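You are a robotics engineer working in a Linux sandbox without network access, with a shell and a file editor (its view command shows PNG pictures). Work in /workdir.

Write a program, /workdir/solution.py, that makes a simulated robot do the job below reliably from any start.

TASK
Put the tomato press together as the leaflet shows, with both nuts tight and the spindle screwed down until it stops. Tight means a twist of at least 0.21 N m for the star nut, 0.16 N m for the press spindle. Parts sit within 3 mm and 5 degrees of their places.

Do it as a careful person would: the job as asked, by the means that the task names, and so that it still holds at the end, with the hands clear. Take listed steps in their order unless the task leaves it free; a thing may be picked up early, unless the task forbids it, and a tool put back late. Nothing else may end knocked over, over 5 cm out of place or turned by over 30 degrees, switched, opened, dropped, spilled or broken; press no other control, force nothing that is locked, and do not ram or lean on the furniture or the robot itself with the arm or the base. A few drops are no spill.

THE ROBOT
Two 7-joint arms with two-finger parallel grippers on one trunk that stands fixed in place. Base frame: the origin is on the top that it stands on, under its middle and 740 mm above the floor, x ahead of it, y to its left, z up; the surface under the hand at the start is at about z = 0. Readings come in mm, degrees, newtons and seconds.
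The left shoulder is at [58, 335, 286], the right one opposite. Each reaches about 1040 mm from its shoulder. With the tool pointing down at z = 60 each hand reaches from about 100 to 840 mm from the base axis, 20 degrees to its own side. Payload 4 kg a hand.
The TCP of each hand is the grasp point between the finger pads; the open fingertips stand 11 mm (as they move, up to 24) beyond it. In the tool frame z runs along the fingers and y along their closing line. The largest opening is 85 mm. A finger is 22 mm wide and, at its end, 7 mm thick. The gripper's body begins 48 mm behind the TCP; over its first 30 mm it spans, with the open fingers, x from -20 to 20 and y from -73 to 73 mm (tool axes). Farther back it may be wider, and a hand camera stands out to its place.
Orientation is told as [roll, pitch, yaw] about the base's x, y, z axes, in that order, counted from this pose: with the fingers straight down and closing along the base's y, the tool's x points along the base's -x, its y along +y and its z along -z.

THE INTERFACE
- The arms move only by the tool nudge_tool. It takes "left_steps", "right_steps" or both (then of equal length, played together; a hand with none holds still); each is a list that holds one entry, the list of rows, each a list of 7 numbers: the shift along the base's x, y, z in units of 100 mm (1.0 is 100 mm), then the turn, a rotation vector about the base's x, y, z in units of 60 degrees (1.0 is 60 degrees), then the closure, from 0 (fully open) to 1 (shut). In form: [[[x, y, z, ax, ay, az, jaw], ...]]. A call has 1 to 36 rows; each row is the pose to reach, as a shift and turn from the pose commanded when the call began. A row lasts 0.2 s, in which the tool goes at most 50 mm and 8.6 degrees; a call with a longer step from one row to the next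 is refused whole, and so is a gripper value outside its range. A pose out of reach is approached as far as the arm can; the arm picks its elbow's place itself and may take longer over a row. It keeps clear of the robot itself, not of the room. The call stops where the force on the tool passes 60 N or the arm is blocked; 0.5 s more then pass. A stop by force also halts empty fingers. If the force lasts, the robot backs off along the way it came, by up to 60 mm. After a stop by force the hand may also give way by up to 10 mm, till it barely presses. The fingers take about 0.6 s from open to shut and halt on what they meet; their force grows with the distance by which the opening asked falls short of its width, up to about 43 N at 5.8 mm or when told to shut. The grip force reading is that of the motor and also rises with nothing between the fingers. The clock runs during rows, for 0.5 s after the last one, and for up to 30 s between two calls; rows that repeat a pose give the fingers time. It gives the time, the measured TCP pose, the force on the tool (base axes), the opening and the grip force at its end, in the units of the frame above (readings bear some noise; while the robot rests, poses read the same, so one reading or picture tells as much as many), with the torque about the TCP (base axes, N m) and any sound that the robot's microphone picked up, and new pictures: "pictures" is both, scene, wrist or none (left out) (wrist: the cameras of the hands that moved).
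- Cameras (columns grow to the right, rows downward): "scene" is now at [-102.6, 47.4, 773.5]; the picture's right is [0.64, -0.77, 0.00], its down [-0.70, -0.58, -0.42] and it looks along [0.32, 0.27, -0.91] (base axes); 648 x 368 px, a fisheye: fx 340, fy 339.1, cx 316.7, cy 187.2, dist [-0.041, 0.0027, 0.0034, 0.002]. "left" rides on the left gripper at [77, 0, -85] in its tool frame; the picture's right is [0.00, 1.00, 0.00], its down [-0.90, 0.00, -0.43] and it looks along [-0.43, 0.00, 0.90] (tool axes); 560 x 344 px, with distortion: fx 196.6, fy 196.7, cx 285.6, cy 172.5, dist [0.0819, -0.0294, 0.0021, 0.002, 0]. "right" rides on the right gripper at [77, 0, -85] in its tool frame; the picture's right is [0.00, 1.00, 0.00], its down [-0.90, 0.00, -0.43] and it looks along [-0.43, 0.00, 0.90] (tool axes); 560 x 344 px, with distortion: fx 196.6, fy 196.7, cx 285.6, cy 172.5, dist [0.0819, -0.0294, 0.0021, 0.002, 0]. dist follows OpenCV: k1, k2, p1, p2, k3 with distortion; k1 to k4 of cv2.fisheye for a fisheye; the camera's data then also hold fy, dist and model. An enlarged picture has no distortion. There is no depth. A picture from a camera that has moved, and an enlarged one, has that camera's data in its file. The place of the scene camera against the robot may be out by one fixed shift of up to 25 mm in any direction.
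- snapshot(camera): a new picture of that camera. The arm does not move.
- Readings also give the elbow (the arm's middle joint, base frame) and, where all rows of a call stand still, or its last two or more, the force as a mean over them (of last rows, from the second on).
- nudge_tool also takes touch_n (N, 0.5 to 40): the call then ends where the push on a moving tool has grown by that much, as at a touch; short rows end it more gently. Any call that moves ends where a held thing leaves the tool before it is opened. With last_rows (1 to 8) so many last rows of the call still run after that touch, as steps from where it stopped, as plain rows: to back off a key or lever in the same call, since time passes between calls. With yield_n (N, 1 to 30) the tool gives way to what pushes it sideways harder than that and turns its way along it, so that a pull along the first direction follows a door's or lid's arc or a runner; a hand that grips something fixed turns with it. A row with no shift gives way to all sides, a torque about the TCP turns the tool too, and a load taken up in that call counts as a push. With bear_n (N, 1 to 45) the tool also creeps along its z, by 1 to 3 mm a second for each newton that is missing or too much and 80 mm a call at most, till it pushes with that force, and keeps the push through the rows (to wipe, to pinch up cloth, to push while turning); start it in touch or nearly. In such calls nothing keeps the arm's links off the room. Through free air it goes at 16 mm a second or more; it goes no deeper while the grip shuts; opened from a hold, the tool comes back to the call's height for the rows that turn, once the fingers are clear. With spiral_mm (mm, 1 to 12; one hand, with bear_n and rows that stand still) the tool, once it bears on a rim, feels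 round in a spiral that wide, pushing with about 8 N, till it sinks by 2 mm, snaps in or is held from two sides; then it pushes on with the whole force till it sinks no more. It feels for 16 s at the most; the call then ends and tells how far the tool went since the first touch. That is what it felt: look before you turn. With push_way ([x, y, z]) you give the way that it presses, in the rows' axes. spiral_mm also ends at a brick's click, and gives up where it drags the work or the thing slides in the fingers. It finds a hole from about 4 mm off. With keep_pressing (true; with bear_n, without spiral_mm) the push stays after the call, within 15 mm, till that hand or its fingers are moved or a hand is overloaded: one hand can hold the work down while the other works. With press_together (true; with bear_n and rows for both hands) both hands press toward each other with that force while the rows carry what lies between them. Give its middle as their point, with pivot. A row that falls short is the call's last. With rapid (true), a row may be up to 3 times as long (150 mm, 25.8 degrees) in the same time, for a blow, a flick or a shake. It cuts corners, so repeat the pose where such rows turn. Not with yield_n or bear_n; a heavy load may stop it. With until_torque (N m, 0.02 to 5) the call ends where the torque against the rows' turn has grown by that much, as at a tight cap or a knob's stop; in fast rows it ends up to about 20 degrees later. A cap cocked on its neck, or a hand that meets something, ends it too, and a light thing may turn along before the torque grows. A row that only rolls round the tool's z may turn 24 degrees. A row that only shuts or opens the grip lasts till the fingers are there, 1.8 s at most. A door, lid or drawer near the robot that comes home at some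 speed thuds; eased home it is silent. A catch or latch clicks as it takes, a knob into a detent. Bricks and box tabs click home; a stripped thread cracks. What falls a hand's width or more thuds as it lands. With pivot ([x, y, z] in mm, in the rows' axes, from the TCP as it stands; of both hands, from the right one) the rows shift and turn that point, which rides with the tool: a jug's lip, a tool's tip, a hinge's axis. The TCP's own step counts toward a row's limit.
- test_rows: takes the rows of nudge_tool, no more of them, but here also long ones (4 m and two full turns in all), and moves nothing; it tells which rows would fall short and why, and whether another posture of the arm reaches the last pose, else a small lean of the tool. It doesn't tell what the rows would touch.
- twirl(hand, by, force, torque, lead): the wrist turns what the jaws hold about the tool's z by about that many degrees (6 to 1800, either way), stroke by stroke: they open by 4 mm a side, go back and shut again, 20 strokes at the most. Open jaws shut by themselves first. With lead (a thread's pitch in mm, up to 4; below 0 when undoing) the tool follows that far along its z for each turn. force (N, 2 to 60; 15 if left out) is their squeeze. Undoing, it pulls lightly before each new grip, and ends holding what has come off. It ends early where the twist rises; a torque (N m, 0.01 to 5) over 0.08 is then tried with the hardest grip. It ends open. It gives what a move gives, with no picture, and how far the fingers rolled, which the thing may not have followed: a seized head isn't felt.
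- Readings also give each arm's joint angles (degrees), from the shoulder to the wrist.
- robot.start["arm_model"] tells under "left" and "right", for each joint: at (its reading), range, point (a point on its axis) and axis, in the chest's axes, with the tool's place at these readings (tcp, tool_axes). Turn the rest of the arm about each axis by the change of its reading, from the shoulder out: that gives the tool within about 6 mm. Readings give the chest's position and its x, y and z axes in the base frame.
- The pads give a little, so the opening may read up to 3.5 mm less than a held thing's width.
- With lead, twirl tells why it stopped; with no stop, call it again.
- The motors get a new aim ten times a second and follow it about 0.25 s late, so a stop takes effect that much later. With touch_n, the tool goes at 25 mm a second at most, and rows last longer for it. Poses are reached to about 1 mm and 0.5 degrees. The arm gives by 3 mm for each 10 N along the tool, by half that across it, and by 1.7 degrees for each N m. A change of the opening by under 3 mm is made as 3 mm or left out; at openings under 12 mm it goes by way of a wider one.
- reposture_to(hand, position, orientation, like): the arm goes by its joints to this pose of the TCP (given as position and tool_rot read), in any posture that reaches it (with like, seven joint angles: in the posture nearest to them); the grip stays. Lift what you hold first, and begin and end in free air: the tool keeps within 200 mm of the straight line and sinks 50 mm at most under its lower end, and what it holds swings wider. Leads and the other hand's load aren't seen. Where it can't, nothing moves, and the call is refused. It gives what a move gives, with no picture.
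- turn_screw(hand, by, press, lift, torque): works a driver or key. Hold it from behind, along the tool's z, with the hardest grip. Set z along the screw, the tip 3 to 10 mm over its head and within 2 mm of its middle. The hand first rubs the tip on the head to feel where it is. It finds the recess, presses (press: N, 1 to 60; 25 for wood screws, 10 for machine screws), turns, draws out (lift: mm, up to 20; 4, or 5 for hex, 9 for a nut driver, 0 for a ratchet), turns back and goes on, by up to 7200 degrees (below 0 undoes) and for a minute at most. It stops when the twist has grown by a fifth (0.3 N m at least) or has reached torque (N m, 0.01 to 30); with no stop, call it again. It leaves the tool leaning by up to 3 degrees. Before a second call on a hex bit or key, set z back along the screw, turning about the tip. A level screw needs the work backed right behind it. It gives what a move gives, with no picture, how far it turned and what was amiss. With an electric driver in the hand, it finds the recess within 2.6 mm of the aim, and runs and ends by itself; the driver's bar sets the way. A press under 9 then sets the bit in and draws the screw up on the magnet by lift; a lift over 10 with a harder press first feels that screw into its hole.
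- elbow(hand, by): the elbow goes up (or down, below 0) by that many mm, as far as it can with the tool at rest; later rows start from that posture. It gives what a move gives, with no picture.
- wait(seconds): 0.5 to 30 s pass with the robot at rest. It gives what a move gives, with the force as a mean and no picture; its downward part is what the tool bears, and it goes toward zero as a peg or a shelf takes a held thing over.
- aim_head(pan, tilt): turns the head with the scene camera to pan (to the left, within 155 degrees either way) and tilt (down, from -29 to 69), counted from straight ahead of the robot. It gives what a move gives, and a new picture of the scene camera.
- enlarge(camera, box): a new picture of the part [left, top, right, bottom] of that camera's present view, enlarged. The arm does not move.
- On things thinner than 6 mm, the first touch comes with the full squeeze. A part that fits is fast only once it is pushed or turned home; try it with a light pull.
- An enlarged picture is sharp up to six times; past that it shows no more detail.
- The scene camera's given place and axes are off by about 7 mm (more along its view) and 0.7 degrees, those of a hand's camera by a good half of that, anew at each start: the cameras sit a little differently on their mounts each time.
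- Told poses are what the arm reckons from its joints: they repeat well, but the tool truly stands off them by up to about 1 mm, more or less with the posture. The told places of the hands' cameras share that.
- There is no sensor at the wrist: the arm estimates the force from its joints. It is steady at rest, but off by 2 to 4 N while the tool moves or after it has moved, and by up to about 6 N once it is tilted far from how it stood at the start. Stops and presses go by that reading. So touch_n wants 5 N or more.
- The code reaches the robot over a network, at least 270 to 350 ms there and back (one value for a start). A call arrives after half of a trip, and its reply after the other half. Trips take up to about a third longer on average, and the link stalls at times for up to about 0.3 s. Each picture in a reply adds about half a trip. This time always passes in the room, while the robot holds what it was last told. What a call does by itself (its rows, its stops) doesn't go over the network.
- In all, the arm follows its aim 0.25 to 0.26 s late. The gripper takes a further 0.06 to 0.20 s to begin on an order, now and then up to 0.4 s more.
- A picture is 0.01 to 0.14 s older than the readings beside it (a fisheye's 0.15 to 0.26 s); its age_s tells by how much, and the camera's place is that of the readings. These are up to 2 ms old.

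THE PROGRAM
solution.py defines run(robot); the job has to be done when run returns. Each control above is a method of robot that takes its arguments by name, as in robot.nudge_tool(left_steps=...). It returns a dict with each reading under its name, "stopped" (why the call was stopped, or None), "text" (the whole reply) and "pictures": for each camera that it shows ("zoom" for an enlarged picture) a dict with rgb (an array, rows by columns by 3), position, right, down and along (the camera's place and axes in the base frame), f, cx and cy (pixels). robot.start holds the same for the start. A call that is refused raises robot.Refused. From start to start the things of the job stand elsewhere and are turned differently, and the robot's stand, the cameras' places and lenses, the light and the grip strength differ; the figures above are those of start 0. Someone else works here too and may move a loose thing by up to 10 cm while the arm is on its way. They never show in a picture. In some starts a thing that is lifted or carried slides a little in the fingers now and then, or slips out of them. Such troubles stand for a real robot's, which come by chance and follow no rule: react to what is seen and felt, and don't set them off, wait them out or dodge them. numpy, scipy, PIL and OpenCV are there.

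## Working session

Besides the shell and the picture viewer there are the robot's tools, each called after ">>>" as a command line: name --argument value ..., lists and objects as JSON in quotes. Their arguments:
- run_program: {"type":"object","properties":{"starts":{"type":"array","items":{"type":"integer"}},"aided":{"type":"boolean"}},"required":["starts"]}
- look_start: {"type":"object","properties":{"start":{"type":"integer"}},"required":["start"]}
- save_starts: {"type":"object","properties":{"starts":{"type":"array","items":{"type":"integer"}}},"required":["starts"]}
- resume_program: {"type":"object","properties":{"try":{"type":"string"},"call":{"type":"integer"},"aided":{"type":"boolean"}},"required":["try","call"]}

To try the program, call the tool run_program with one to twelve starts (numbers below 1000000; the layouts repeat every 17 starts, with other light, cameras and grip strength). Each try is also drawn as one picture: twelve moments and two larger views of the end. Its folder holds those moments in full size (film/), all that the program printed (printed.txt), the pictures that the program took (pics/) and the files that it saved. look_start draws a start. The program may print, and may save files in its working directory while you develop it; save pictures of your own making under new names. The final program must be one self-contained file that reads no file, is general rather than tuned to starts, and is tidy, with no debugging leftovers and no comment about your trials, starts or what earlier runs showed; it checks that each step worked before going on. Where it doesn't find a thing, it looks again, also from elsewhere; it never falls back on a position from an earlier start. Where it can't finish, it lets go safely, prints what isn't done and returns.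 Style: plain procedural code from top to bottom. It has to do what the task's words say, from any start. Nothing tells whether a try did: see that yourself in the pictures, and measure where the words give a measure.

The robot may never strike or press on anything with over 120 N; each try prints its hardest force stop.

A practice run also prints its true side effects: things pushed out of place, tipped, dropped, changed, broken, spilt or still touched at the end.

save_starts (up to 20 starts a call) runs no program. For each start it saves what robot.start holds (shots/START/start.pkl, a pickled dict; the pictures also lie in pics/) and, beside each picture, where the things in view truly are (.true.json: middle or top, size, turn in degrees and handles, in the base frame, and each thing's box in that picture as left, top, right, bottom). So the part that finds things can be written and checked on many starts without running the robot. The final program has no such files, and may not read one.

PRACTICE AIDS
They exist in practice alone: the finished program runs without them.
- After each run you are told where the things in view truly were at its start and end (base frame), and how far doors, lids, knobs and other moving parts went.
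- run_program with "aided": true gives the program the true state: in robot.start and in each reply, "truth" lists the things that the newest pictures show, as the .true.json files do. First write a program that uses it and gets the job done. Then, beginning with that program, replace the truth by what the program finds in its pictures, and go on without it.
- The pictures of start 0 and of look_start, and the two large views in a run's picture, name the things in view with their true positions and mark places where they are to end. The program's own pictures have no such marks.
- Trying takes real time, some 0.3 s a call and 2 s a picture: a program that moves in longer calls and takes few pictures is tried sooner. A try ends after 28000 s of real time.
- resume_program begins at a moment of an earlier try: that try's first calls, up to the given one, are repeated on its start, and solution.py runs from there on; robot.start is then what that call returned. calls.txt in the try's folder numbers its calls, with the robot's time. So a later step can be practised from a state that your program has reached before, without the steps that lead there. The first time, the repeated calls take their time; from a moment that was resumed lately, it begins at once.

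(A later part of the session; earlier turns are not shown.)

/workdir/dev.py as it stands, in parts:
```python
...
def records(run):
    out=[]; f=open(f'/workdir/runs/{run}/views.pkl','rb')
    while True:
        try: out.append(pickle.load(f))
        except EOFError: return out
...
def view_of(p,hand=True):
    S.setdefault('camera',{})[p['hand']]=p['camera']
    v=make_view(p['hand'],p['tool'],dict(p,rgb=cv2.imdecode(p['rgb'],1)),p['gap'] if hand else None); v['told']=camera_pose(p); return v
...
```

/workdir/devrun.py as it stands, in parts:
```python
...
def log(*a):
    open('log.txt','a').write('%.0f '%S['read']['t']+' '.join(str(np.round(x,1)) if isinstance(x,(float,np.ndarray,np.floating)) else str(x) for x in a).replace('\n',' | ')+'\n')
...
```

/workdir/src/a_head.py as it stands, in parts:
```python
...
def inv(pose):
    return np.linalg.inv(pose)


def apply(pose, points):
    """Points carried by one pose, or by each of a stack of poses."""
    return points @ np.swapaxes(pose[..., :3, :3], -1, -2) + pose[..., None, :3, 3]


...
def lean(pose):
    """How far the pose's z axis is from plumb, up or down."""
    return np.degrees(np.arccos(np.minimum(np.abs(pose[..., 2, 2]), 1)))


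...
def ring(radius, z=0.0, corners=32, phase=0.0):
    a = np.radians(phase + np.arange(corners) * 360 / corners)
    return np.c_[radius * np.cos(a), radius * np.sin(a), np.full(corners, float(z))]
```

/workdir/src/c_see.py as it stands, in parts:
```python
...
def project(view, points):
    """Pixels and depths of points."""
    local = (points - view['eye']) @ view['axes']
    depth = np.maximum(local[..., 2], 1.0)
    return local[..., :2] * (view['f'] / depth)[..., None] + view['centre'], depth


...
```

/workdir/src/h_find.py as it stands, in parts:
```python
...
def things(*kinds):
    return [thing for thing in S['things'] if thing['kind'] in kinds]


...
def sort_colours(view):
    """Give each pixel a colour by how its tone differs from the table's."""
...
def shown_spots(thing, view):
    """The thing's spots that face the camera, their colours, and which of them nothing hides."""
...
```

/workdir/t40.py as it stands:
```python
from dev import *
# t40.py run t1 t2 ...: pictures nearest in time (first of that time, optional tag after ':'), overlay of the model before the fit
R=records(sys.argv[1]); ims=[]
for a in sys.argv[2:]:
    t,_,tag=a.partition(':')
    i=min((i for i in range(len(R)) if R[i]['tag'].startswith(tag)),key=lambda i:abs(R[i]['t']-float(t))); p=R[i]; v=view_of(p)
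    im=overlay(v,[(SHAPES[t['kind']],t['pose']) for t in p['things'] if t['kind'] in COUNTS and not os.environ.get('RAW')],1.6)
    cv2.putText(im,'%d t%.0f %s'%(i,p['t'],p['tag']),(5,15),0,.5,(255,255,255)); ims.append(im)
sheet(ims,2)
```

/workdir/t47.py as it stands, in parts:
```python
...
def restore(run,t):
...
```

```bash
cd /workdir; cat > lg.sh <<'E'
# lg.sh RUN [from] [to] [width]: the log in short
grep -v "pic \|   fit\|cand\|task l\|by joints\|  feel\|lifted\|  gap\|  base\|SOUND\|  load\|STOPPED twirl" runs/$1/log.txt | awk -v a=${2:-0} -v b=${3:-99999} '$1>=a && $1<=b' | sed 's/stopped: the twist at the wrist rose to the torque asked for/TQ/; s/TRUE-est/T/; s/  */ /g' | cut -c1-${4:-120}
E
for s in 14 12; do echo == $s; sh lg.sh 016_start$s 60 | grep -v twirl; done;  grep "new nut" runs/016_start14/log.txt; sh lg.sh 016_start6 60 130; grep -A8 " shift" runs/016_start6/log.txt | grep -v pic | head -12
```

```text
== 14
74 pick plate left [145.7 175.7 33. ] aim None lean 20.0 open 43 T [0.3 0.3 1. ] yaw 171.0 tilt 0 z [0.0, 68.0]
84 TEST DROP plate [149. 171.5 160.3]
88 lost plate 0.0
90 fallen plate [148.4 170.5 33. ] 0.0 0.68 0.25 T [ 0.6 -0.5 1. ] yaw 169.0 tilt 0 z [0.0, 68.0]
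97 pick plate left [148.9 170.1 33. ] aim None lean 20.0 open 43 T [ 0.1 -0.1 1. ] yaw 169.0 tilt 0 z [0.0, 68.0]
125 seat height 0.9
128 sits [-0.3 -0.2 3.7] 0.7 support 0.77 T [-0.3 -1.2 1.8] yaw -86.0 tilt 0 z [18.0, 86.0]
128 STEP block 0 cpu 24
135 pick block left [356.5 158.2 22.4] aim None lean 20.0 open 51 T [-0.5 -0.2 0.6] yaw -59.0 tilt 0 z [0.0, 45.0]
144 TEST DROP block [356.8 152.9 151.6]
148 lost block 0.0
153 gone holder [347. 238.7 17.5] shown 1.00 own 0.53 bare 0.21
153 fallen block [362.1 176.2 22.4] 0.0 0.87 0.25 T [ 0.9 -0.2 0.6] yaw -20.0 tilt 0 z [0.0, 45.0]
153 new holder score 0.36
159 pick block left [362.3 176.3 22.4] aim None lean 20.0 open 51 T [ 0.7 -0.3 0.6] yaw -20.0 tilt 0 z [0.0, 45.0]
180 seat height 1.1
182 sits [0.3 0.3 2.1] 0.1 support 0.93 T [-0.1 0.4 1.6] yaw 56.0 tilt 0 z [75.0, 120.0]
182 STEP yoke 0 cpu 27
189 pick yoke left [326.2 908.7 32. ] aim None lean 0.0 open 33.6 T [-0.2 0.3 0. ] yaw -91.0 tilt 0 z [0.0, 64.0]
198 TEST DROP yoke [326.5 938.6 174.1]
202 lost yoke 0.0
204 gone stave [398.9 898.5 5. ] shown 1.00 own 0.00 bare 0.00
204 fallen yoke [373. 920.9 15.3] 86.0 0.75 0.26 T [-0. 0.1 -0.3] yaw -92.0 tilt 87 z [-2.0, 32.0]
204 new stave score 0.28
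225 pick yoke left [373.5 919.8 15.3] aim 1 lean 30.0 open 81 T [-0.5 1.2 -0.3] yaw -92.0 tilt 87 z [-2.0, 32.0]
237 gone stave [ 271.6 1129.8 9. ] shown 1.00 own 0.65 bare 0.18
237 gone stave [ 134.4 1028.8 5. ] shown 1.00 own 0.42 bare 0.00
237 gone stave [154. 850.4 5. ] shown 1.00 own 0.67 bare 0.00
237 new stave score 0.29
237 new stave score 0.19
257 gone nut [ 6.6 466.1 11. ] shown 0.94 own 0.81 bare 0.00
257 pick yoke left [ -7. 795.7 32. ] aim None lean 15.0 open 33.6 T [0. 0.3 0. ] yaw -82.0 tilt 0 z [0.0, 64.0]
278 seat height -0.5
281 sits [ 0.3 -0.2 -0.2] 1.2 support 0.81 T [-0.5 0.6 -0.1] yaw -90.0 tilt 0 z [88.0, 152.0]
281 STEP nut 0 cpu 45
287 pick nut left [ 3.2 466.6 11. ] aim 1 lean 30.0 open 40 T [421.8 -22.6 -0. ] yaw -40.0 tilt 0 z [0.0, 22.0]
296 TEST DROP nut [ -1.2 473.4 139.4]
300 lost nut 0.0
302 fallen nut [187.4 643. 18.2] 137.0 0.63 0.21 T [ 237.6 -199. -7.2] yaw -40.0 tilt 0 z [0.0, 22.0]
315 pick nut left [424.5 444.2 11. ] aim None lean 0.0 open 40 T [ 0.5 -0.2 -0. ] yaw -40.0 tilt 0 z [0.0, 22.0]
336 seat height -0.6
607 sits [ 0.4 -0. 0.2] 0.2 support 0.88 T [0.5 0.1 0.1] yaw 117.0 tilt 0 z [100.0, 122.0]
== 12
69 pick plate left [202.3 91.5 33. ] aim None lean 20.0 open 43 T [-0.3 0.5 1. ] yaw 91.0 tilt 0 z [0.0, 68.0]
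78 TEST DROP plate [205.1 87.1 161. ]
82 lost plate 0.0
84 fallen plate [200.9 94. 33. ] 0.0 0.83 0.28 T [ 0.1 -0. 1. ] yaw 95.0 tilt 0 z [0.0, 68.0]
93 pick plate left [202.1 93.8 33. ] aim None lean 20.0 open 43 T [-1.1 0.2 1. ] yaw 95.0 tilt 0 z [0.0, 68.0]
115 seat height 0.7
118 sits [0.1 0.2 1.4] 0.1 support 0.43 T [ 0.3 -1.4 1.5] yaw -158.0 tilt 0 z [18.0, 86.0]
118 STEP block 0 cpu 21
122 new nut score 0.41
125 pick block left [356.6 162.9 22.4] aim None lean 20.0 open 51 T [-0.6 -0.9 0.6] yaw -51.0 tilt 0 z [0.0, 45.0]
131 STOPPED nudge_tool stopped in row 3 (left hand): the held thing left the tool; the commanded pose is now the measure
132 STOPPED nudge_tool stopped in row 1 (left hand): the held thing left the tool; the commanded pose is now the measure
133 TEST DROP block [356.5 159.4 85.1]
137 lost block 0.0
140 fallen block [350.1 167. 22.4] 0.0 0.84 0.31 T [-0.1 0. 0.6] yaw -45.0 tilt 0 z [0.0, 45.0]
148 gone block [351.1 166. 22.4] shown 1.00 own 0.00 bare 1.00
154 new block score 0.46
162 pick block left [261.7 145.1 22.4] aim None lean 20.0 open 51 T [ 0.3 -0.1 0.6] yaw -43.0 tilt 0 z [0.0, 45.0]
187 seat height 0.6
189 sits [ 0.4 -0. 1.2] 0.3 support 0.92 T [-0.1 -0.9 1.1] yaw 46.0 tilt 0 z [75.0, 120.0]
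189 STEP yoke 0 cpu 26
199 pick stave left [397.1 845.1 5. ] aim 1 lean 33.0 open 43 T [-1.1 -0.1 -0. ] yaw 18.0 tilt 90 z [0.0, 10.0]
254 pick stave left [ 363.4 1004.3 18.7] aim 1 lean 29.9 open 43 T [-2.4 -0.3 -1.7] yaw -90.0 tilt 90 z [12.0, 22.0]
306 pick yoke left [353.6 870.1 32. ] aim None lean 0.0 open 33.6 T [ 0.4 -0.1 0. ] yaw -90.0 tilt 0 z [0.0, 64.0]
315 TEST DROP yoke [353.8 900. 173.7]
319 lost yoke 0.0
320 fallen yoke [352.6 884.6 32. ] 0.0 0.75 0.32 T [ 0.4 -0.6 -0. ] yaw -90.0 tilt 0 z [0.0, 64.0]
345 pick yoke left [352.2 885.6 32. ] aim None lean 15.0 open 33.6 T [ 0.8 -1.6 -0. ] yaw -90.0 tilt 0 z [0.0, 64.0]
370 seat height -0.9
372 sits [-0.6 -0.6 -0.3] 0.9 support 0.80 T [-0.5 0.8 -0.3] yaw 90.0 tilt 0 z [88.0, 152.0]
372 STEP nut 0 cpu 51
376 gone stave [308.1 106.6 50. ] shown 0.59 own 0.00 bare 0.90
376 new stave score 0.40
378 pick nut left [ 51.9 444.9 11. ] aim 1 lean 30.0 open 40 T [ 0.1 0.1 -0. ] yaw 84.0 tilt 0 z [0.0, 22.0]
387 TEST DROP nut [ 52.2 452.8 139.7]
391 lost nut 0.0
393 fallen nut [103.5 489.8 14.3] 90.0 0.73 0.28 T [-0.5 -0.8 -0.3] yaw 88.0 tilt 90 z [-6.0, 33.0]
399 gone nut [103.5 489.8 14.3] shown 0.92 own 0.36 bare 0.00
402 pick nut left [124.1 590. 11. ] aim None lean 0.0 open 40 T [ -21.1 -101. 3. ] yaw 88.0 tilt 90 z [-6.0, 33.0]
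420 seat height -2.8
702 sits [ 0.3 -0.7 0.7] 0.4 support 0.90 T [-173.1 33.1 -97.6] yaw 88.0 tilt 90 z [-6.0, 33.0]
51    new nut score 0.28
51    new nut score 0.26
80 shift [40.7 16.8 0. ] left 30.0
88 shifted [35.9 15.9 -1.2] [-12.2 -0.1 -2.6]
100 pick plate left [149.4 12.8 33. ] aim None lean 20.0 open 43 T [-0.4 0.2 1. ] yaw 141.0 tilt 0 z [0.0, 68.0]
123 no way up [ 33.8 294.5 132.4 3.7 -19.7 -169.3] [-17.7 473. 177.5 20.3 2.7 -82.3]
80  shift [40.7 16.8  0. ] left 30.0
83   feel  [-0.1 -0.  -0.5] [-0.8 -0.1 -1.6]
85   gap 18.2 [-0.1 -0.1 -1.2]
88   shifted [35.9 15.9 -1.2] [-12.2  -0.1  -2.6]
92   base [-1.  -0.6  1.1] [0.  0.  0.3] 0.8 support 0.59 TRUE-est [ -1.3 -12.2  -0.8] yaw 175.0 tilt 0 z [0.0, 112.0]
92  task left 2.0
97    fit plate [149.5  13.   33. ] tilt 0.0 blur 1.47 support 0.82 shown 0.89 own 1.00 bare 0.00
97    fit block [ 40.1 201.1  22.4] tilt 0.0 blur 2.11 support 0.82 shown 1.00 own 0.82 bare 0.04
97    fit holder [349.6 140.5  17.5] tilt 0.0 blur 1.59 support 0.86 shown 0.90 own 1.00 bare 0.00
97    fit nut [234.3 119.9  11. ] tilt 0.0 blur 1.55 support 0.93 shown 1.00 own 0.94 bare 0.06
```

```bash
cd /workdir; sh lg.sh 016_start6 100 720 150 | sed 's/ T \[.*//' ; grep -h "twirl f" runs/016_start{1,9}/log.txt | sed 's/stopped: the twist at the wrist rose to the torque asked for/TQ/; s/TRUE.*//; s/  */ /g'; cat runs/01[356]*/log.txt | grep "  base" | sed 's/.*support //' | awk '{printf "%.1f\n",$1}' | sort | uniq -c; python3 t40.py 016_start12 399:exam 393:hunt
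```

```text
100 pick plate left [149.4 12.8 33. ] aim None lean 20.0 open 43
123 no way up [ 33.8 294.5 132.4 3.7 -19.7 -169.3] [-17.7 473. 177.5 20.3 2.7 -82.3]
167 pick plate left [295.1 2.8 33. ] aim None lean 0.0 open 43
196 no way up [ 3.370e+01 2.910e+02 1.642e+02 6.000e-01 2.000e-01 -9.040e+01] [-1.690e+01 4.728e+02 1.759e+02 -3.000e-01 6.000e-01 2.100e+00]
234 sits [ 2.5 -0.1 18.7] 1.9 support 0.36
250 pick plate left [295. 2.3 33. ] aim None lean 0.0 open 43
273 seat height 0.4
276 sits [0.7 1.3 1.5] 1.3 support 0.78
276 STEP block 0 cpu 26
281 gone stave [ 38.7 654.4 5. ] shown 1.00 own 0.17 bare 0.00
283 pick block left [ 39.3 201.4 22.4] aim 1 lean 40.0 open 51
308 pick block left [296. 3.4 22.4] aim None lean 0.0 open 51
328 seat height 0.9
330 sits [ 0.6 -0.4 1.5] 0.2 support 0.94
330 STEP yoke 0 cpu 29
337 pick yoke left [354. 770.3 32. ] aim None lean 0.0 open 33.6
363 seat height -0.0
366 sits [ 1.4 -0.3 0.5] 0.1 support 0.95
366 STEP nut 0 cpu 30
383 pick nut left [130.5 270.9 11. ] aim 1 lean 45.0 open 40
408 pick nut left [234.7 119.5 11. ] aim None lean 0.0 open 40
438 seat height 0.5
461 twirl fingers rolled: 400.0 | strokes: 3 [ 1.000e-01 -1.000e-01 1.411e+02] [-55.4 2.7 1.7 141.8 -0.5 35.5 132.2]
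509 twirl fingers rolled: 400.0 | strokes: 4 [ 1. 0.2 133.8] [-120. 44. -98.9 141.1 51.8 60.4 64.9]
556 twirl fingers rolled: 400.0 | strokes: 4 [ 1.3 -0.3 133.7] [-119.8 46.6 -100.7 141.1 52.8 62.8 62.8]
603 twirl fingers rolled: 400.0 | strokes: 4 [ 1. -0. 133.5] [-118.6 46.8 -101. 141.2 53.2 63.6 60.7]
650 twirl fingers rolled: 400.0 | strokes: 4 [1.100e+00 1.000e-01 1.339e+02] [-118.8 48.1 -102.1 141.4 53.6 64.6 59.7]
682 twirl fingers rolled: 142.0 | strokes: 3 | TQ [ 1.3 0.2 134.5] [-108.4 67.5 -116.1 141.4 56.2 87.4 119.5]
705 twirl fingers rolled: 1.0 | strokes: 2 | TQ [ 0.5 0.6 134.7] [-120.8 39.3 -96.1 141. 49.5 56.3 29.7]
708 sits [-0.1 -0.1 0.3] 0.0 support 0.88
483 twirl fingers rolled: 400.0 | strokes: 3 [-3.0e-01 1.0e-01 1.4e+02] [-11.1 18.3 -48. 128.9 21. 40.8 108.6] 
530 twirl fingers rolled: 400.0 | strokes: 4 [0.000e+00 1.000e-01 1.327e+02] [-26.7 44.1 -85.8 129. 52.9 61.2 71.5] 
577 twirl fingers rolled: 400.0 | strokes: 4 [ 1.1 -1.1 132.4] [-27.9 44.2 -87.1 130.4 54. 60.2 70.7] 
624 twirl fingers rolled: 400.0 | strokes: 4 [ 0.9 -1.1 133.1] [-27.9 44.4 -86.9 129.8 53.4 60.6 71.4] 
671 twirl fingers rolled: 400.0 | strokes: 4 [ 0.5 -0.9 132.7] [-27.9 44.2 -86.6 129.9 53.4 60.3 71.1] 
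710 twirl fingers rolled: 161.0 | strokes: 4 | TQ [ 0.7 -1.2 133.7] [-27.4 43.1 -86.1 129.9 52.9 59.9 22.2] 
727 twirl fingers rolled: 1.0 | strokes: 2 | TQ [ 0.4 -1.2 134.1] [ -4.1 16.7 -39.1 130.1 17.4 38.1 -103.9] 
623 twirl fingers rolled: 400.0 | strokes: 3 [ -0.5 0.7 142.2] [-37.2 8.9 -7.6 134.1 1.9 37.5 128.1] 
670 twirl fingers rolled: 400.0 | strokes: 4 [ 0.5 0.5 133.6] [-88.1 44.3 -90.5 133.6 52.8 61.3 69.1] 
717 twirl fingers rolled: 400.0 | strokes: 4 [1.00e-01 2.00e-01 1.33e+02] [-89. 44.4 -91.5 134.7 54. 60.5 68.6] 
764 twirl fingers rolled: 400.0 | strokes: 4 [ 0.3 -0.2 134.3] [-89.8 45.4 -92.4 134.4 53.8 61.3 68.7] 
810 twirl fingers rolled: 400.0 | strokes: 4 [ 0. 0.3 133.4] [-89.8 46. -92.2 134.1 53.7 61.6 69.1] 
842 twirl fingers rolled: 122.0 | strokes: 3 | TQ [ 0.2 -0.2 134. ] [ -82. 68.4 -109.8 134.1 60.9 88. 119.3] 
866 twirl fingers rolled: 21.0 | strokes: 2 | TQ [-2.000e-01 -1.000e-01 1.349e+02] [-87.8 51.2 -96.9 134.2 56.6 68.5 46.5] 
      2 0.4
      5 0.5
      1 0.6
     15 0.7
    287 0.8
    318 0.9
      8 1.0
```

View /workdir/pics/a.png

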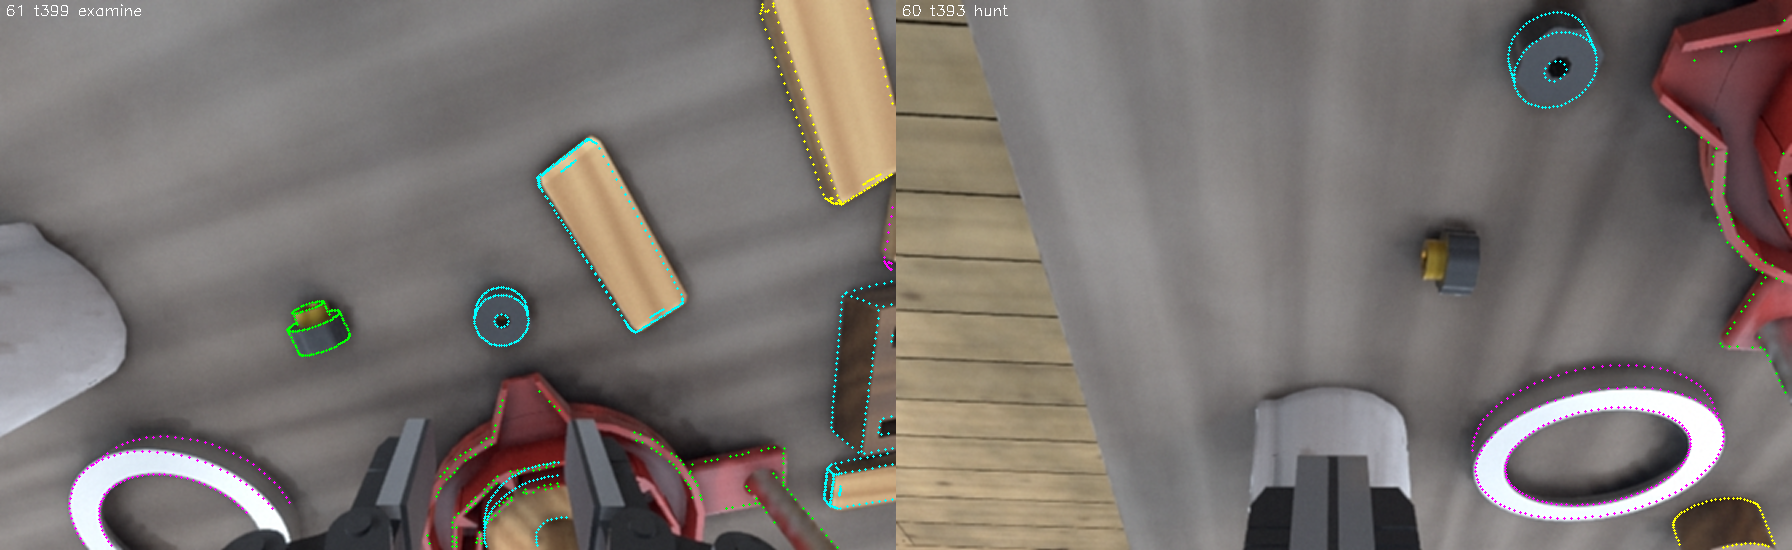

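```bash
cd /workdir; grep "  base\|feel\|no way\|seat h\|gone base\|new base\|fit base" runs/016_start6/log.txt | awk '$1>=90 && $1<=276' | cut -c1-150; grep -h "  base" runs/01[356]*/log.txt | grep "support 0.[4-7]" | cut -c1-130 | tail -18;  cat src/b_shape.py | sed -n '1,100p'
```

```text
92   base [-1.  -0.6  1.1] [0.  0.  0.3] 0.8 support 0.59 TRUE-est [ -1.3 -12.2  -0.8] yaw 175.0 tilt 0 z [0.0, 112.0]
103   feel  [ 0.2 -0.4 -0.8] [0.4 1.2 0.5]
110   base [-1.5 -0.8 -0.9] [0. 0. 1.] -0.2 support 0.46 TRUE-est [  0.3 -11.5   0.1] yaw 175.0 tilt 0 z [0.0, 112.0]
121   feel  [ 1.5  0.4 35.1] [-0.5  1.1 -1.4]
123   no way up [  33.8  294.5  132.4    3.7  -19.7 -169.3] [-17.7 473.  177.5  20.3   2.7 -82.3]
144   feel stopped in row 2  [-0.3 -0.5  2.1] [ 1.9  1.1 -1.2]
158   base [ 0.2 -1.1 -0.1] [ 0.   0.  -0.6] -0.3 support 0.41 TRUE-est [ 0.3 11.6  0.2] yaw 175.0 tilt 0 z [0.0, 112.0]
158    fit base [307.6 485.7  55.9] tilt 0.0 blur 1.64 support 0.45 shown 0.97 own 0.94 bare 0.03
160    fit base [306.8 484.6  55.9] tilt 0.0 blur 1.04 support 0.45 shown 0.97 own 0.94 bare 0.03
171   feel  [ 0.4  0.2 -0. ] [0.8 1.2 0.1]
179   base [ 0.1 -1.5 -0.3] [-0.   0.  -0.7] -0.5 support 0.44 TRUE-est [ 1.3 13.9  0.4] yaw 175.0 tilt 0 z [0.0, 112.0]
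179    fit base [306.9 483.3  55.9] tilt 0.0 blur 6.51 support 0.42 shown 0.44 own 0.93 bare 0.00
183   base [-0.2 -2.   0.2] [-0.  -0.  -0.9] 0.1 support 0.45 TRUE-est [ 1.5 15.7 -0.1] yaw 175.0 tilt 0 z [0.0, 112.0]
183    fit base [306.4 481.1  55.9] tilt 0.0 blur 6.53 support 0.51 shown 0.44 own 0.86 bare 0.00
186   base [-1.  -1.  -0.1] [ 0.   0.  -0.4] -0.3 support 0.45 TRUE-est [ 2.7 16.9  0.2] yaw 175.0 tilt 0 z [0.0, 112.0]
195   feel  [-4.2  0.8 68.6] [-0.3  0.8 -1.4]
196   no way up [ 3.370e+01  2.910e+02  1.642e+02  6.000e-01  2.000e-01 -9.040e+01] [-1.690e+01  4.728e+02  1.759e+02 -3.000e-01  6.000e-01  2.100e+00
221   feel  [ 0.2 -0.4  1.6] [-0.8  0.9  2.7]
234   base [ 0.8 -1.1  0.1] [-0.  -0.  -0.8] -0.2 support 0.47 TRUE-est [ 0.6 -4.   0.1] yaw 175.0 tilt 0 z [0.0, 112.0]
253   feel  [-0.4  0.5  0.4] [ 1.4 -0.9 -1.4]
262   base [ 0.8 -1.4  0.4] [-0.   0.  -0.4] 0.3 support 0.52 TRUE-est [-0.2 -2.6 -0.3] yaw 175.0 tilt 0 z [0.0, 112.0]
268   feel  [ 0.4 -0.1 -0.1] [-1.4 -0.3 -1.4]
268   base [-0.4 -1.2 -0.7] [-0.  -0.  -0.7] -0.4 support 0.86 TRUE-est [ 0.  -1.4  0.4] yaw 175.0 tilt 0 z [0.0, 112.0]
273   feel stopped in row 7  [0.5 0.2 6.4] [-1.5 -0.2 -0.4]
273   seat height 0.4
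1524   base [-0.3  0.4  0.4] [0.  0.  0.1] -0.2 support 0.75 TRUE-est [ 0.3 -1.4  0.2] yaw 175.0 tilt 0 z [0.0, 112.0]
1528   base [-0.3 -0.6 -0.3] [ 0.   0.  -0.2] -0.5 support 0.73 TRUE-est [ 0.5 -0.8  0.4] yaw 175.0 tilt 0 z [0.0, 112.0]
773   base [-1.1  0.  -0.2] [-0.  -0.   0.2] -0.2 support 0.78 TRUE-est [ 0.9 -0.7  0.2] yaw -135.0 tilt 0 z [0.0, 112.0]
973   base [ 0.2  0.8 -0.3] [-0.   0.   0.1] -0.3 support 0.78 TRUE-est [ 0.5 -1.5  0.2] yaw -135.0 tilt 0 z [0.0, 112.0]
977   base [-0.5 -0.4 -0. ] [ 0.   0.  -0.1] -0.3 support 0.78 TRUE-est [ 1.  -1.1  0.2] yaw -135.0 tilt 0 z [0.0, 112.0]
1010   base [ 0.3 -0.1 -0.5] [-0.  0. -0.] -0.4 support 0.77 TRUE-est [ 0.1 -0.1  0.3] yaw -135.0 tilt 0 z [0.0, 112.0]
96   base [-0.3  0.5 -0.1] [-0.  -0.  -0.2] -0.8 support 0.78 TRUE-est [-0.1  0.2  0.8] yaw 175.0 tilt 0 z [0.0, 112.0]
1388   base [2.2 0.1 0.2] [-0.  -0.  -0.6] -0.7 support 0.74 TRUE-est [-1.9  1.3  0.6] yaw 175.0 tilt 0 z [0.0, 112.0]
1394   base [-1.1  0.2 -0.4] [-0. -0.  0.] -1.1 support 0.75 TRUE-est [-0.8  1.1  1. ] yaw 175.0 tilt 0 z [0.0, 112.0]
92   base [-1.  -0.6  1.1] [0.  0.  0.3] 0.8 support 0.59 TRUE-est [ -1.3 -12.2  -0.8] yaw 175.0 tilt 0 z [0.0, 112.0]
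110   base [-1.5 -0.8 -0.9] [0. 0. 1.] -0.2 support 0.46 TRUE-est [  0.3 -11.5   0.1] yaw 175.0 tilt 0 z [0.0, 112.0]
158   base [ 0.2 -1.1 -0.1] [ 0.   0.  -0.6] -0.3 support 0.41 TRUE-est [ 0.3 11.6  0.2] yaw 175.0 tilt 0 z [0.0, 112.0]
179   base [ 0.1 -1.5 -0.3] [-0.   0.  -0.7] -0.5 support 0.44 TRUE-est [ 1.3 13.9  0.4] yaw 175.0 tilt 0 z [0.0, 112.0]
183   base [-0.2 -2.   0.2] [-0.  -0.  -0.9] 0.1 support 0.45 TRUE-est [ 1.5 15.7 -0.1] yaw 175.0 tilt 0 z [0.0, 112.0]
186   base [-1.  -1.  -0.1] [ 0.   0.  -0.4] -0.3 support 0.45 TRUE-est [ 2.7 16.9  0.2] yaw 175.0 tilt 0 z [0.0, 112.0]
234   base [ 0.8 -1.1  0.1] [-0.  -0.  -0.8] -0.2 support 0.47 TRUE-est [ 0.6 -4.   0.1] yaw 175.0 tilt 0 z [0.0, 112.0]
262   base [ 0.8 -1.4  0.4] [-0.   0.  -0.4] 0.3 support 0.52 TRUE-est [-0.2 -2.6 -0.3] yaw 175.0 tilt 0 z [0.0, 112.0]
591   base [ 0.7 -0.2 -1. ] [-0.   0.   0.5] -1.0 support 0.78 TRUE-est [1.7 1.2 1. ] yaw -90.0 tilt 0 z [0.0, 112.0]

# ---------------------------------------------------------------- shapes

TABLE, WOOD, BROWN, RED, DARK, PALE, OTHER = 1, 2, 4, 8, 16, 32, 64  # the colours that pictures are sorted into


def loft(low, high, round_=False, colour=None, edges='lsh'):
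    """A convex solid between two polygons; edges names those that show: low, side, high."""
    low, high = np.array(low, float), np.array(high, float)
    middle = (low.mean(0) + high.mean(0)) / 2
    normals = np.cross(np.roll(high, -1, 0) - low, high - np.roll(low, -1, 0))
    caps = [np.cross(p - p.mean(0), np.roll(p, -1, 0) - p.mean(0)).sum(0) for p in (low, high)]
    normals, anchors = unit(np.vstack([normals, caps])), np.vstack([low, low[0], high[0]])
    normals *= np.sign(((anchors - middle) * normals).sum(1))[:, None]
    corners, offsets = np.vstack([low, high]), (normals * anchors).sum(1)
    return dict(low=low, high=high, normals=normals, offsets=offsets, planes=np.c_[normals, offsets].astype(np.float32),
                middle=middle, radius=np.linalg.norm(corners - middle, axis=1).max(), round=round_, colour=colour, edges=edges,
                box=np.array([corners.min(0), corners.max(0)], np.float32)[..., None])


def oblong(x0, x1, y0, y1, z):
    return np.array([[x0, y0, z], [x1, y0, z], [x1, y1, z], [x0, y1, z]], float)


def cuboid(x0, x1, y0, y1, z0, z1, colour=None, edges='lsh'):
    return loft(oblong(x0, x1, y0, y1, z0), oblong(x0, x1, y0, y1, z1), False, colour, edges)


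def drum(radius, z0, z1, colour=None, edges='lsh', x=0.0, corners=32):
    return loft(ring(radius, z0, corners) + x * X, ring(radius, z1, corners) + x * X, True, colour, edges)


def slab(profile, half_width, colour=None, edges='lsh'):
    """A solid with this outline in the x-z plane."""
    return loft(*[[(x, y, z) for x, z in profile] for y in (-half_width, half_width)], False, colour, edges)


def lobed(radius, depth, lobes, z):
    outline = ring(1.0, 0.0, 8 * lobes)
    return outline * (radius - depth * (1 - np.cos(np.arange(8 * lobes) * np.pi / 4)) / 2)[:, None] + z * Z


def inside(solid, points, margin=0.0):
    return (points @ solid['normals'].T - solid['offsets']).max(-1) < margin


def skin(solids, step):
    """Points all over these solids, about a step apart."""
    points = []
    for solid in solids:
        low, high = solid['low'], solid['high']
        outlines = [low + part * (high - low) for part in span(0, 1, step / np.linalg.norm(high - low, axis=1).max())]
        for cap in (low, high):
            size = np.linalg.norm(cap - cap.mean(0), axis=1).mean()
            outlines += [cap + part * (cap.mean(0) - cap) for part in span(0, 1, 1.3 * step / size)[1:]]
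        dense = np.vstack([low, high] + [a + span(0, 1, step / (np.linalg.norm(b - a) + 1e-6))[:, None] * (b - a)
                                         for outline in outlines for a, b in zip(outline, np.roll(outline, -1, 0))])
        points.append(dense[np.unique(np.round(dense / (0.8 * step)), axis=0, return_index=True)[1]])
    points = np.vstack(points)
    return points[~np.any([inside(solid, points, -0.5) for solid in solids], 0)]


def face_spots(solid):
    """Points on a solid's faces, well within their edges, each with its normal and colour."""
    low, high, normals = solid['low'], solid['high'], solid['normals']
    faces = [([low[i - 1], low[i], high[i], high[i - 1]], normals[i - 1]) for i in range(0, len(low), 3 if solid['round'] else 1)]
    spots = []
    for cap, normal in ((low, normals[-2]), (high, normals[-1])):
        if len(cap) == 4:
            faces.append((cap, normal))
        else:
            spots += [(0.65 * corner + 0.35 * cap.mean(0), normal) for corner in cap[::1 + len(cap) // 16]]
    for (a, b, c, d), normal in faces:
        counts = [int(np.clip(np.linalg.norm(side) / 14, 1, 7)) for side in (b - a, d - a)]
        for u, v in grid(*[(np.arange(count) + 0.5) / count for count in counts]):
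            spots.append(((1 - v) * (a + u * (b - a)) + v * (d + u * (c - d)), normal))
    return [(point, normal, solid['colour']) for point, normal in spots]


def make_shape(solids, lines=(), step=4.0, spots=(), most=999):
    """Solids with sample points on their edges.

    A line is a polygon with its face's normal, or with two if it shows only in outline; spots are (points, normal, colour).
    """
    segments, spots = [], [(point, normal, colour) for points, normal, colour in spots for point in points]
    for solid in solids:
        low, high, normals = solid['low'], solid['high'], solid['normals']
        for i in range(len(low)):
            j = (i + 1) % len(low)
            for kind, a, b, other in (('l', low[i], low[j], -2), ('h', high[i], high[j], -1), ('s', low[j], high[j], j)):
                if kind in solid['edges']:
                    segments.append((a, b, normals[i], normals[other], kind == 's' and solid['round']))
        spots += [spot for spot in face_spots(solid) if spot[2] and not any(inside(other, spot[0] + spot[1]) for other in solids)]
    for polygon, *normals in lines:
        segments += [(a, b, normals[0], normals[-1], len(normals) > 1) for a, b in zip(polygon[:-1], polygon[1:])]
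    rows = []
    for a, b, first, second, outline_only in segments:
        count = int(np.clip(round(np.linalg.norm(b - a) / step), 1, most))
        rows += [np.r_[a + (b - a) * (k + 0.5) / count, unit(b - a), first, second, outline_only] for k in range(count)]
    rows = np.array(rows).reshape(-1, 13)
```

```bash
cd /workdir; cat src/c_see.py
```

```text
# ---------------------------------------------------------------- pictures

def project(view, points):
    """Pixels and depths of points."""
    local = (points - view['eye']) @ view['axes']
    depth = np.maximum(local[..., 2], 1.0)
    return local[..., :2] * (view['f'] / depth)[..., None] + view['centre'], depth


def lookup(image, pixels):
    """The image's values at these pixels; zero outside of it."""
    flat = pixels.reshape(-1, 2).astype(np.float32)
    padded = np.zeros((len(flat) // 4096 + 1, 4096, 2), np.float32)
    padded.reshape(-1, 2)[:len(flat)] = flat
    values = cv2.remap(image, padded if len(flat) >= 4096 else padded[:, :len(flat) + 1], None, cv2.INTER_LINEAR)
    return values.reshape((-1,) + image.shape[2:])[:len(flat)].reshape(pixels.shape[:-1] + image.shape[2:])


def in_sight(view, points):
    """Which points lie within the picture and clear of the hand."""
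    return lookup(view['open'], project(view, points)[0]) > 0


def tones(rgb):
    """Brightness, redness and yellowness, as logarithms, so that exposure and colour cast only shift them."""
    r, g, b = np.moveaxis(np.log(rgb.astype(np.float32) + 8), 2, 0)
    return np.dstack([(r + g + b) / 3, r - g, g - b])


def ground(view, pixels, z=0.0):
    """Where the rays through these pixels come down to the height z."""
    rays = np.c_[(pixels - view['centre']) / view['f'], np.ones(len(pixels))] @ view['axes'].T
    return view['eye'] + rays * np.minimum((view['eye'][2] - z) / np.maximum(-rays[:, 2:], 1e-3), 3000)


def covered(view, blocks, grow=0):
    """The pixels that these blocks, each a list of solids with a pose, cover."""
    mask = np.zeros(view['tone'].shape[:2], np.uint8)
    for solids, pose in blocks:
        for solid in solids:
            corners = apply(pose, np.vstack([solid['low'], solid['high']]))
            depth = (corners - view['eye']) @ view['axes'][:, 2] - 8
            if depth.max() < 0:
                continue
            a, b = (v.ravel() for v in np.meshgrid(np.flatnonzero(depth >= 0), np.flatnonzero(depth < 0)))
            cuts = corners[a] + (depth[a] / (depth[a] - depth[b]))[:, None] * (corners[b] - corners[a])
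            pixels = project(view, np.vstack([corners[depth >= 0], cuts]))[0]
            frame = oblong(-1, mask.shape[1], -1, mask.shape[0], 0)[:, :2].astype(np.float32)
            area, outline = cv2.intersectConvexConvex(cv2.convexHull(pixels.astype(np.float32)), frame)
            if area > 0:
                cv2.fillConvexPoly(mask, cv2.convexHull(np.round(outline * 4).astype(np.int32)), 1, shift=2)
    return cv2.dilate(mask, np.ones((2 * grow + 1,) * 2, np.uint8)) > 0


def grain(view, point):
    """The size of a pixel at this point."""
    return float(project(view, point)[1]) / view['f']


def faces_shown(shape, pose, view):
    """For each edge sample of a shape, whether the first and the second face at it are turned to the camera."""
    rays = apply(inv(pose), view['eye'][None])[0] - shape['points']
    return [(rays * shape[k]).sum(1) > 0 for k in ('first', 'second')]


def shown_edges(shape, pose, view, others=(), samples=700):
    """The edge samples of a shape that face this view and that neither it nor the others hide."""
    first, second = faces_shown(shape, pose, view)
    points = apply(pose, shape['points'])
    index = np.flatnonzero(np.where(shape['outline_only'], first != second, first | second))
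    index = index[np.linspace(0, len(index) - 1, min(samples, len(index))).astype(int)]
    for solids, place in [(shape['solids'], pose)] * (len(shape['solids']) > 1) + list(others):
        index = index[~hidden(solids, place, view['eye'], points[index])]
    return index


def find_edges(view, points, along, reach):
    """For edge samples: the pixel, its normal, how far off along it the picture has an edge, and how clear that is."""
    pixels, depth = project(view, points)
    step = project(view, points + along)[0] - pixels
    tangent = unit(step)
    normal = tangent[:, ::-1] * [1, -1]
    size = int(np.clip(np.ceil(reach * view['f'] / np.median(depth)), 2, 30))
    offsets = np.arange(-size - 2, size + 3)
    strip = (pixels[:, None, None] + offsets[:, None, None] * normal[:, None, None]
             + np.array([-2.0, 0, 2])[:, None] * tangent[:, None, None])
    profile = lookup(view['tone'], strip.clip(0, np.array(view['tone'].shape[1::-1]) - 1)).mean(2)
    slope = np.linalg.norm(profile[:, 2:] - profile[:, :-2], axis=2)
    before, here, after = slope[:, :-2], slope[:, 1:-1], slope[:, 2:]
    clear = here / (here + 0.12) * ((here >= before) & (here >= after))
    best = (clear * np.exp(-0.8 * (offsets[2:-2] / size) ** 2)).argmax(1)
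    a, b, c, clear = (v[np.arange(len(points)), best] for v in (before, here, after, clear))
    off = best - size + ((a - c) / np.minimum(2 * (a - 2 * b + c), -1e-6)).clip(-0.5, 0.5)
    clear = clear * (b > 0.045) * (np.linalg.norm(step, axis=1) * depth / view['f'] > 0.25)
    return pixels, normal, off, clear, depth


def fit(shape, pose, views, slack, others=(), reaches=(4, 3, 2, 1.2, 0.8), frame=np.eye(4)):
    """Move a shape till its edges lie on those in the views.

    slack says how far it may go along and about the three axes of a frame that rides with it (mm, degrees).
    Its outline may swell a little besides, so that a thin thing's width doesn't decide how far off it is.
    Returns the pose and the share of its shown edges that the pictures bear out.
    """
    slack = np.r_[np.array(slack, float) * np.repeat([1, np.pi / 180], 3) + 1e-6, 0.3]
    total, support = np.zeros(7), 0.0
    for reach in reaches:
        rows, misses, weights, scales = [], [], [], []
        for view in views:
            index = shown_edges(shape, pose, view, others)
            index = index[in_sight(view, apply(pose, shape['points'][index]))]
            if len(index) < 4:
                continue
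            local = shape['points'][index]
            pixels, normal, off, clear, depth = find_edges(view, apply(pose, local), shape['along'][index] @ pose[:3, :3].T, reach)
            sideways = np.c_[normal, -((pixels - view['centre']) * normal).sum(1) / view['f']] @ view['axes'].T @ (pose @ frame)[:3, :3]
            outward = (sideways * ((shape['first'] + shape['second'])[index] @ frame[:3, :3])).sum(1)
            swell = np.sign(outward) * np.not_equal(*faces_shown(shape, pose, view))[index]
            rows.append(np.c_[sideways, np.cross(apply(inv(frame), local), sideways), swell])
            misses.append(off * depth / view['f'])
            weights.append(clear)
            scales.append(np.maximum(reach / 3, 0.5 * depth / view['f']))
        if not rows:
            return pose, 0.0
        rows, misses, weights, scales = (np.concatenate(v) for v in (rows, misses, weights, scales))
        step = np.zeros(7)
        for n in range(6):
            w = weights / (1 + ((misses - rows @ step) / (scales * (2 if n < 2 else 1))) ** 2) ** 2 / (2 * scales) ** 2
            step = np.linalg.solve((rows.T * w) @ rows + np.diag(slack ** -2), (rows.T * w) @ misses - total / slack ** 2)
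        pose, total = pose @ frame @ twist(step[:6]) @ inv(frame), total + np.r_[step[:6], 0]
        support = np.mean((weights > 0.3) & (np.abs(misses - rows @ step) < np.maximum(min(0.7, reach), 2 * scales)))
    return pose, support



def edge_maps(view, slop):
    """For each of eight directions, how clear an edge that runs that way is within slop pixels."""
    if slop not in view:
        tone = cv2.GaussianBlur(view['tone'], (0, 0), 0.6)
        gx, gy = (cv2.Sobel(tone, cv2.CV_32F, a, 1 - a, scale=0.25) for a in (1, 0))
        across = np.arctan2(2 * (gx * gy).sum(2), (gx * gx - gy * gy).sum(2)) / 2
        slope = np.sqrt((gx * gx + gy * gy).sum(2))
        clear = slope / (slope + 0.12) * (slope > 0.04) * view.get('fresh', 1)
        rows, columns = np.indices(slope.shape, np.float32)
        for side in (1, -1):
            clear *= slope >= cv2.remap(slope, columns + side * np.cos(across), rows + side * np.sin(across), cv2.INTER_LINEAR)
        maps = []
        for k in range(8):
            spread = best = (255 * clear * np.maximum(-np.cos(2 * across - k * np.pi / 4), 0) ** 3).astype(np.uint8)
            for n in range(1, slop + 1):
                spread = cv2.dilate(spread, cv2.getStructuringElement(cv2.MORPH_CROSS if n % 2 else cv2.MORPH_RECT, (3, 3)))
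                best = np.maximum(best, cv2.convertScaleAbs(spread, alpha=1 - 0.6 * (n / (slop + 0.5)) ** 2))
            maps.append(best)
        view[slop] = np.array(maps)
    return view[slop]


def pixel_table(view, points, shifts):
    """Rows and columns of the points, moved by each of the shifts."""
    local = ((points - view['eye']) @ view['axes']).astype(np.float32) + (shifts @ view['axes']).astype(np.float32)[:, None]
    scale = np.float32(view['f']) / np.maximum(local[..., 2], 1)
    return tuple((local[..., k] * scale + np.float32(view['centre'][k] + 0.5)).clip(0, size - 1).astype(np.int32)
                 for k, size in zip((1, 0), view['tone'].shape))


def edge_scores(shape, pose, shifts, view, slop, samples=64):
    """How well the view's edges bear out the shape at this pose, moved by each of the shifts, and how much of it shows."""
    index = shown_edges(shape, pose, view, samples=2 * samples)
    if len(index) < 4:
        return np.zeros(len(shifts)), np.zeros(len(shifts))
    index = index[np.linspace(0, len(index) - 1, min(samples, len(index))).astype(int)]
    points = apply(pose, shape['points'][index])
    way = project(view, points + shape['along'][index] @ pose[:3, :3].T)[0] - project(view, points)[0]
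    rows, columns = pixel_table(view, points, shifts)
    shown = view['open'][rows, columns]
    clear = edge_maps(view, int(np.clip(round(slop), 1, 12)))[np.round(heading(way) / 22.5).astype(int) % 8, rows, columns]
    return (clear * shown).sum(1) / (255 * np.maximum(shown.sum(1), 1)), shown.mean(1)


def facing_spots(shape, pose, view):
    """The places and colours of those spots on a shape that face the camera."""
    eye = apply(inv(pose), view['eye'][None])[0]
    facing = (unit(eye - shape['spots']) * shape['spot_normals']).sum(1) > 0.2
    shaded = (shape['spot_colours'] == WOOD) & (shape['spot_normals'] @ pose[2, :3] < 0.5)
    return apply(pose, shape['spots'][facing]), (shape['spot_colours'] | np.uint8(BROWN) * shaded)[facing]


def colour_scores(shape, pose, shifts, view):
    """The share of the shape's spots that have their colour in the view, for each of the shifts."""
    points, colours = facing_spots(shape, pose, view)
    rows, columns = pixel_table(view, points, shifts)
    shown = view['open'][rows, columns]
    return (((view['colour'][rows, columns] & colours) > 0) * shown).sum(1) / np.maximum(shown.sum(1), 1)
```

```bash
cd /workdir; sed -n '100,160p' src/b_shape.py; cat > t57.py <<'E'
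from t47 import *
for run,t,tag in (('016_start12',399,'exam'),('016_start12',393,'hunt'),('015_start3',917,'exam'),('015_start3',947,'exam')):
    R=records(run); i=min((i for i in range(len(R)) if R[i]['tag'].startswith(tag)),key=lambda i:abs(R[i]['t']-t)); p=restore(run,R[i]['t']); v=view_of(R[i]); sort_colours(v)
    th=[x for x in things('nut') if lean(x['pose'])>30]
    if not th: th=[x for x in R[i+1]['things'] if x['kind']=='nut' and lean(x['pose'])>30]
    th=th[0]; pts,col,sh=shown_spots(th,v); c,r=np.round(project(v,pts[sh])[0]).astype(int).T
    print(run,t,list(zip(apply(inv(th['pose']),pts[sh])[:,2].round().astype(int).tolist(),v['colour'][r,c].tolist())))
    hub=apply(th['pose'],ring(8.5,4,12)); c,r=np.round(project(v,hub[(hub[:,2]>th['pose'][2,3]+3)])[0]).astype(int).T; print('  hub',v['colour'][r,c])
E
python3 t57.py
```

```text
    rows = np.array(rows).reshape(-1, 13)
    corners = np.vstack([solid[k] for solid in solids for k in ('low', 'high')])
    return dict(solids=solids, points=rows[:, :3], along=rows[:, 3:6], first=rows[:, 6:9], second=rows[:, 9:12],
                outline_only=rows[:, 12] > 0, corners=corners, middle=(corners.min(0) + corners.max(0)) / 2,
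                radius=np.ptp(corners, axis=0).max() / 2, spots=np.array([spot[0] for spot in spots]),
                spot_normals=np.array([spot[1] for spot in spots]), spot_colours=np.array([spot[2] for spot in spots], np.uint8))


def closed(polygon):
    return np.vstack([polygon, polygon[:1]])


def hidden(solids, pose, eye, points):
    """Which of the points these solids, at this pose, hide from the eye."""
    back = inv(pose)
    eye = apply(back, eye[None])[0]
    rays = apply(back, points) - eye
    ways = unit(rays)
    result = np.zeros(len(points), bool)
    for solid in solids:
        to_middle = solid['middle'] - eye
        near = np.flatnonzero(~result & (np.square(ways @ to_middle) > to_middle @ to_middle - solid['radius'] ** 2))
        if len(near):
            slope = rays[near] @ solid['normals'].T
            cut = (solid['offsets'] - 0.25 - solid['normals'] @ eye) / np.where(np.abs(slope) < 1e-9, 1e-9, slope)
            enter = np.where(slope < 0, cut, 0).max(1)
            result[near] = enter < np.where(slope >= 0, cut, 1).min(1).clip(max=1)
    return result


def fingertip(opening):
    """How far the fingertips stand beyond the TCP at this opening."""
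    return np.sqrt(57.15 ** 2 - (opening / 2 - 5.3) ** 2) - 32.4


def hand_solids(opening, link_width=20):
    """Two pads with their backs, two links, the palm, then the body and what is mounted on it."""
    half, tip = opening / 2, fingertip(opening)
    knee = -64 - 27 * opening / 85
    link = [(half + 1, tip - 39), (half + 15, tip - 39), (half + 33, tip - 49), (max(70, half + 30), knee), (55, -98), (7, -89)]
    pads, links = [], []
    for side in (1, -1):
        pads += [cuboid(-11, 11, side * half, side * (half + 7), tip - 37.5, tip),
                 cuboid(-11, 11, side * (half + 7), side * (half + 13.5), tip - 42, tip - 6.5)]
        links.append(loft(*[[(x, side * y, z) for y, z in link] for x in (-link_width, link_width)]))
    return pads + links + [cuboid(-20, 20, -25, 25, -100, -46), drum(40, -230, -98, corners=12),
                           cuboid(-56, -30, -15, 15, -123, -83), cuboid(35, 99, -15, 15, -120, -78),
                           cuboid(30, 86, -46, 46, -162, -122)]


@functools.cache
def hand_points(opening):
    """Points on the hand, and the room that each needs around it."""
    solids = hand_solids(opening)
    groups = [skin(solids[:4], 8.5), skin(solids[4:7], 18), skin(solids[7:], 30)]
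    return np.vstack(groups), np.repeat([0.0, 2.0, 5.0], [len(group) for group in groups])
016_start12 399 [(8, 4), (8, 4), (8, 2), (8, 4), (8, 4), (8, 4), (8, 4), (15, 16), (15, 16), (15, 16), (15, 16)]
  hub [2 2 2 2 2]
016_start12 393 [(15, 16), (15, 16), (15, 16)]
  hub [2 2 2 2 2]
015_start3 917 [(8, 4), (8, 4), (8, 2), (8, 4), (8, 4), (8, 1), (8, 1), (15, 16), (15, 16), (15, 16), (15, 16)]
  hub [2 2 2 2 4]
015_start3 947 [(22, 16), (22, 16), (22, 16), (22, 16), (22, 16), (22, 16), (22, 16), (22, 16), (22, 16), (22, 16), (22, 16), (15, 16), (15, 16), (15, 16), (15, 16)]
  hub [2 2 2 2]
```

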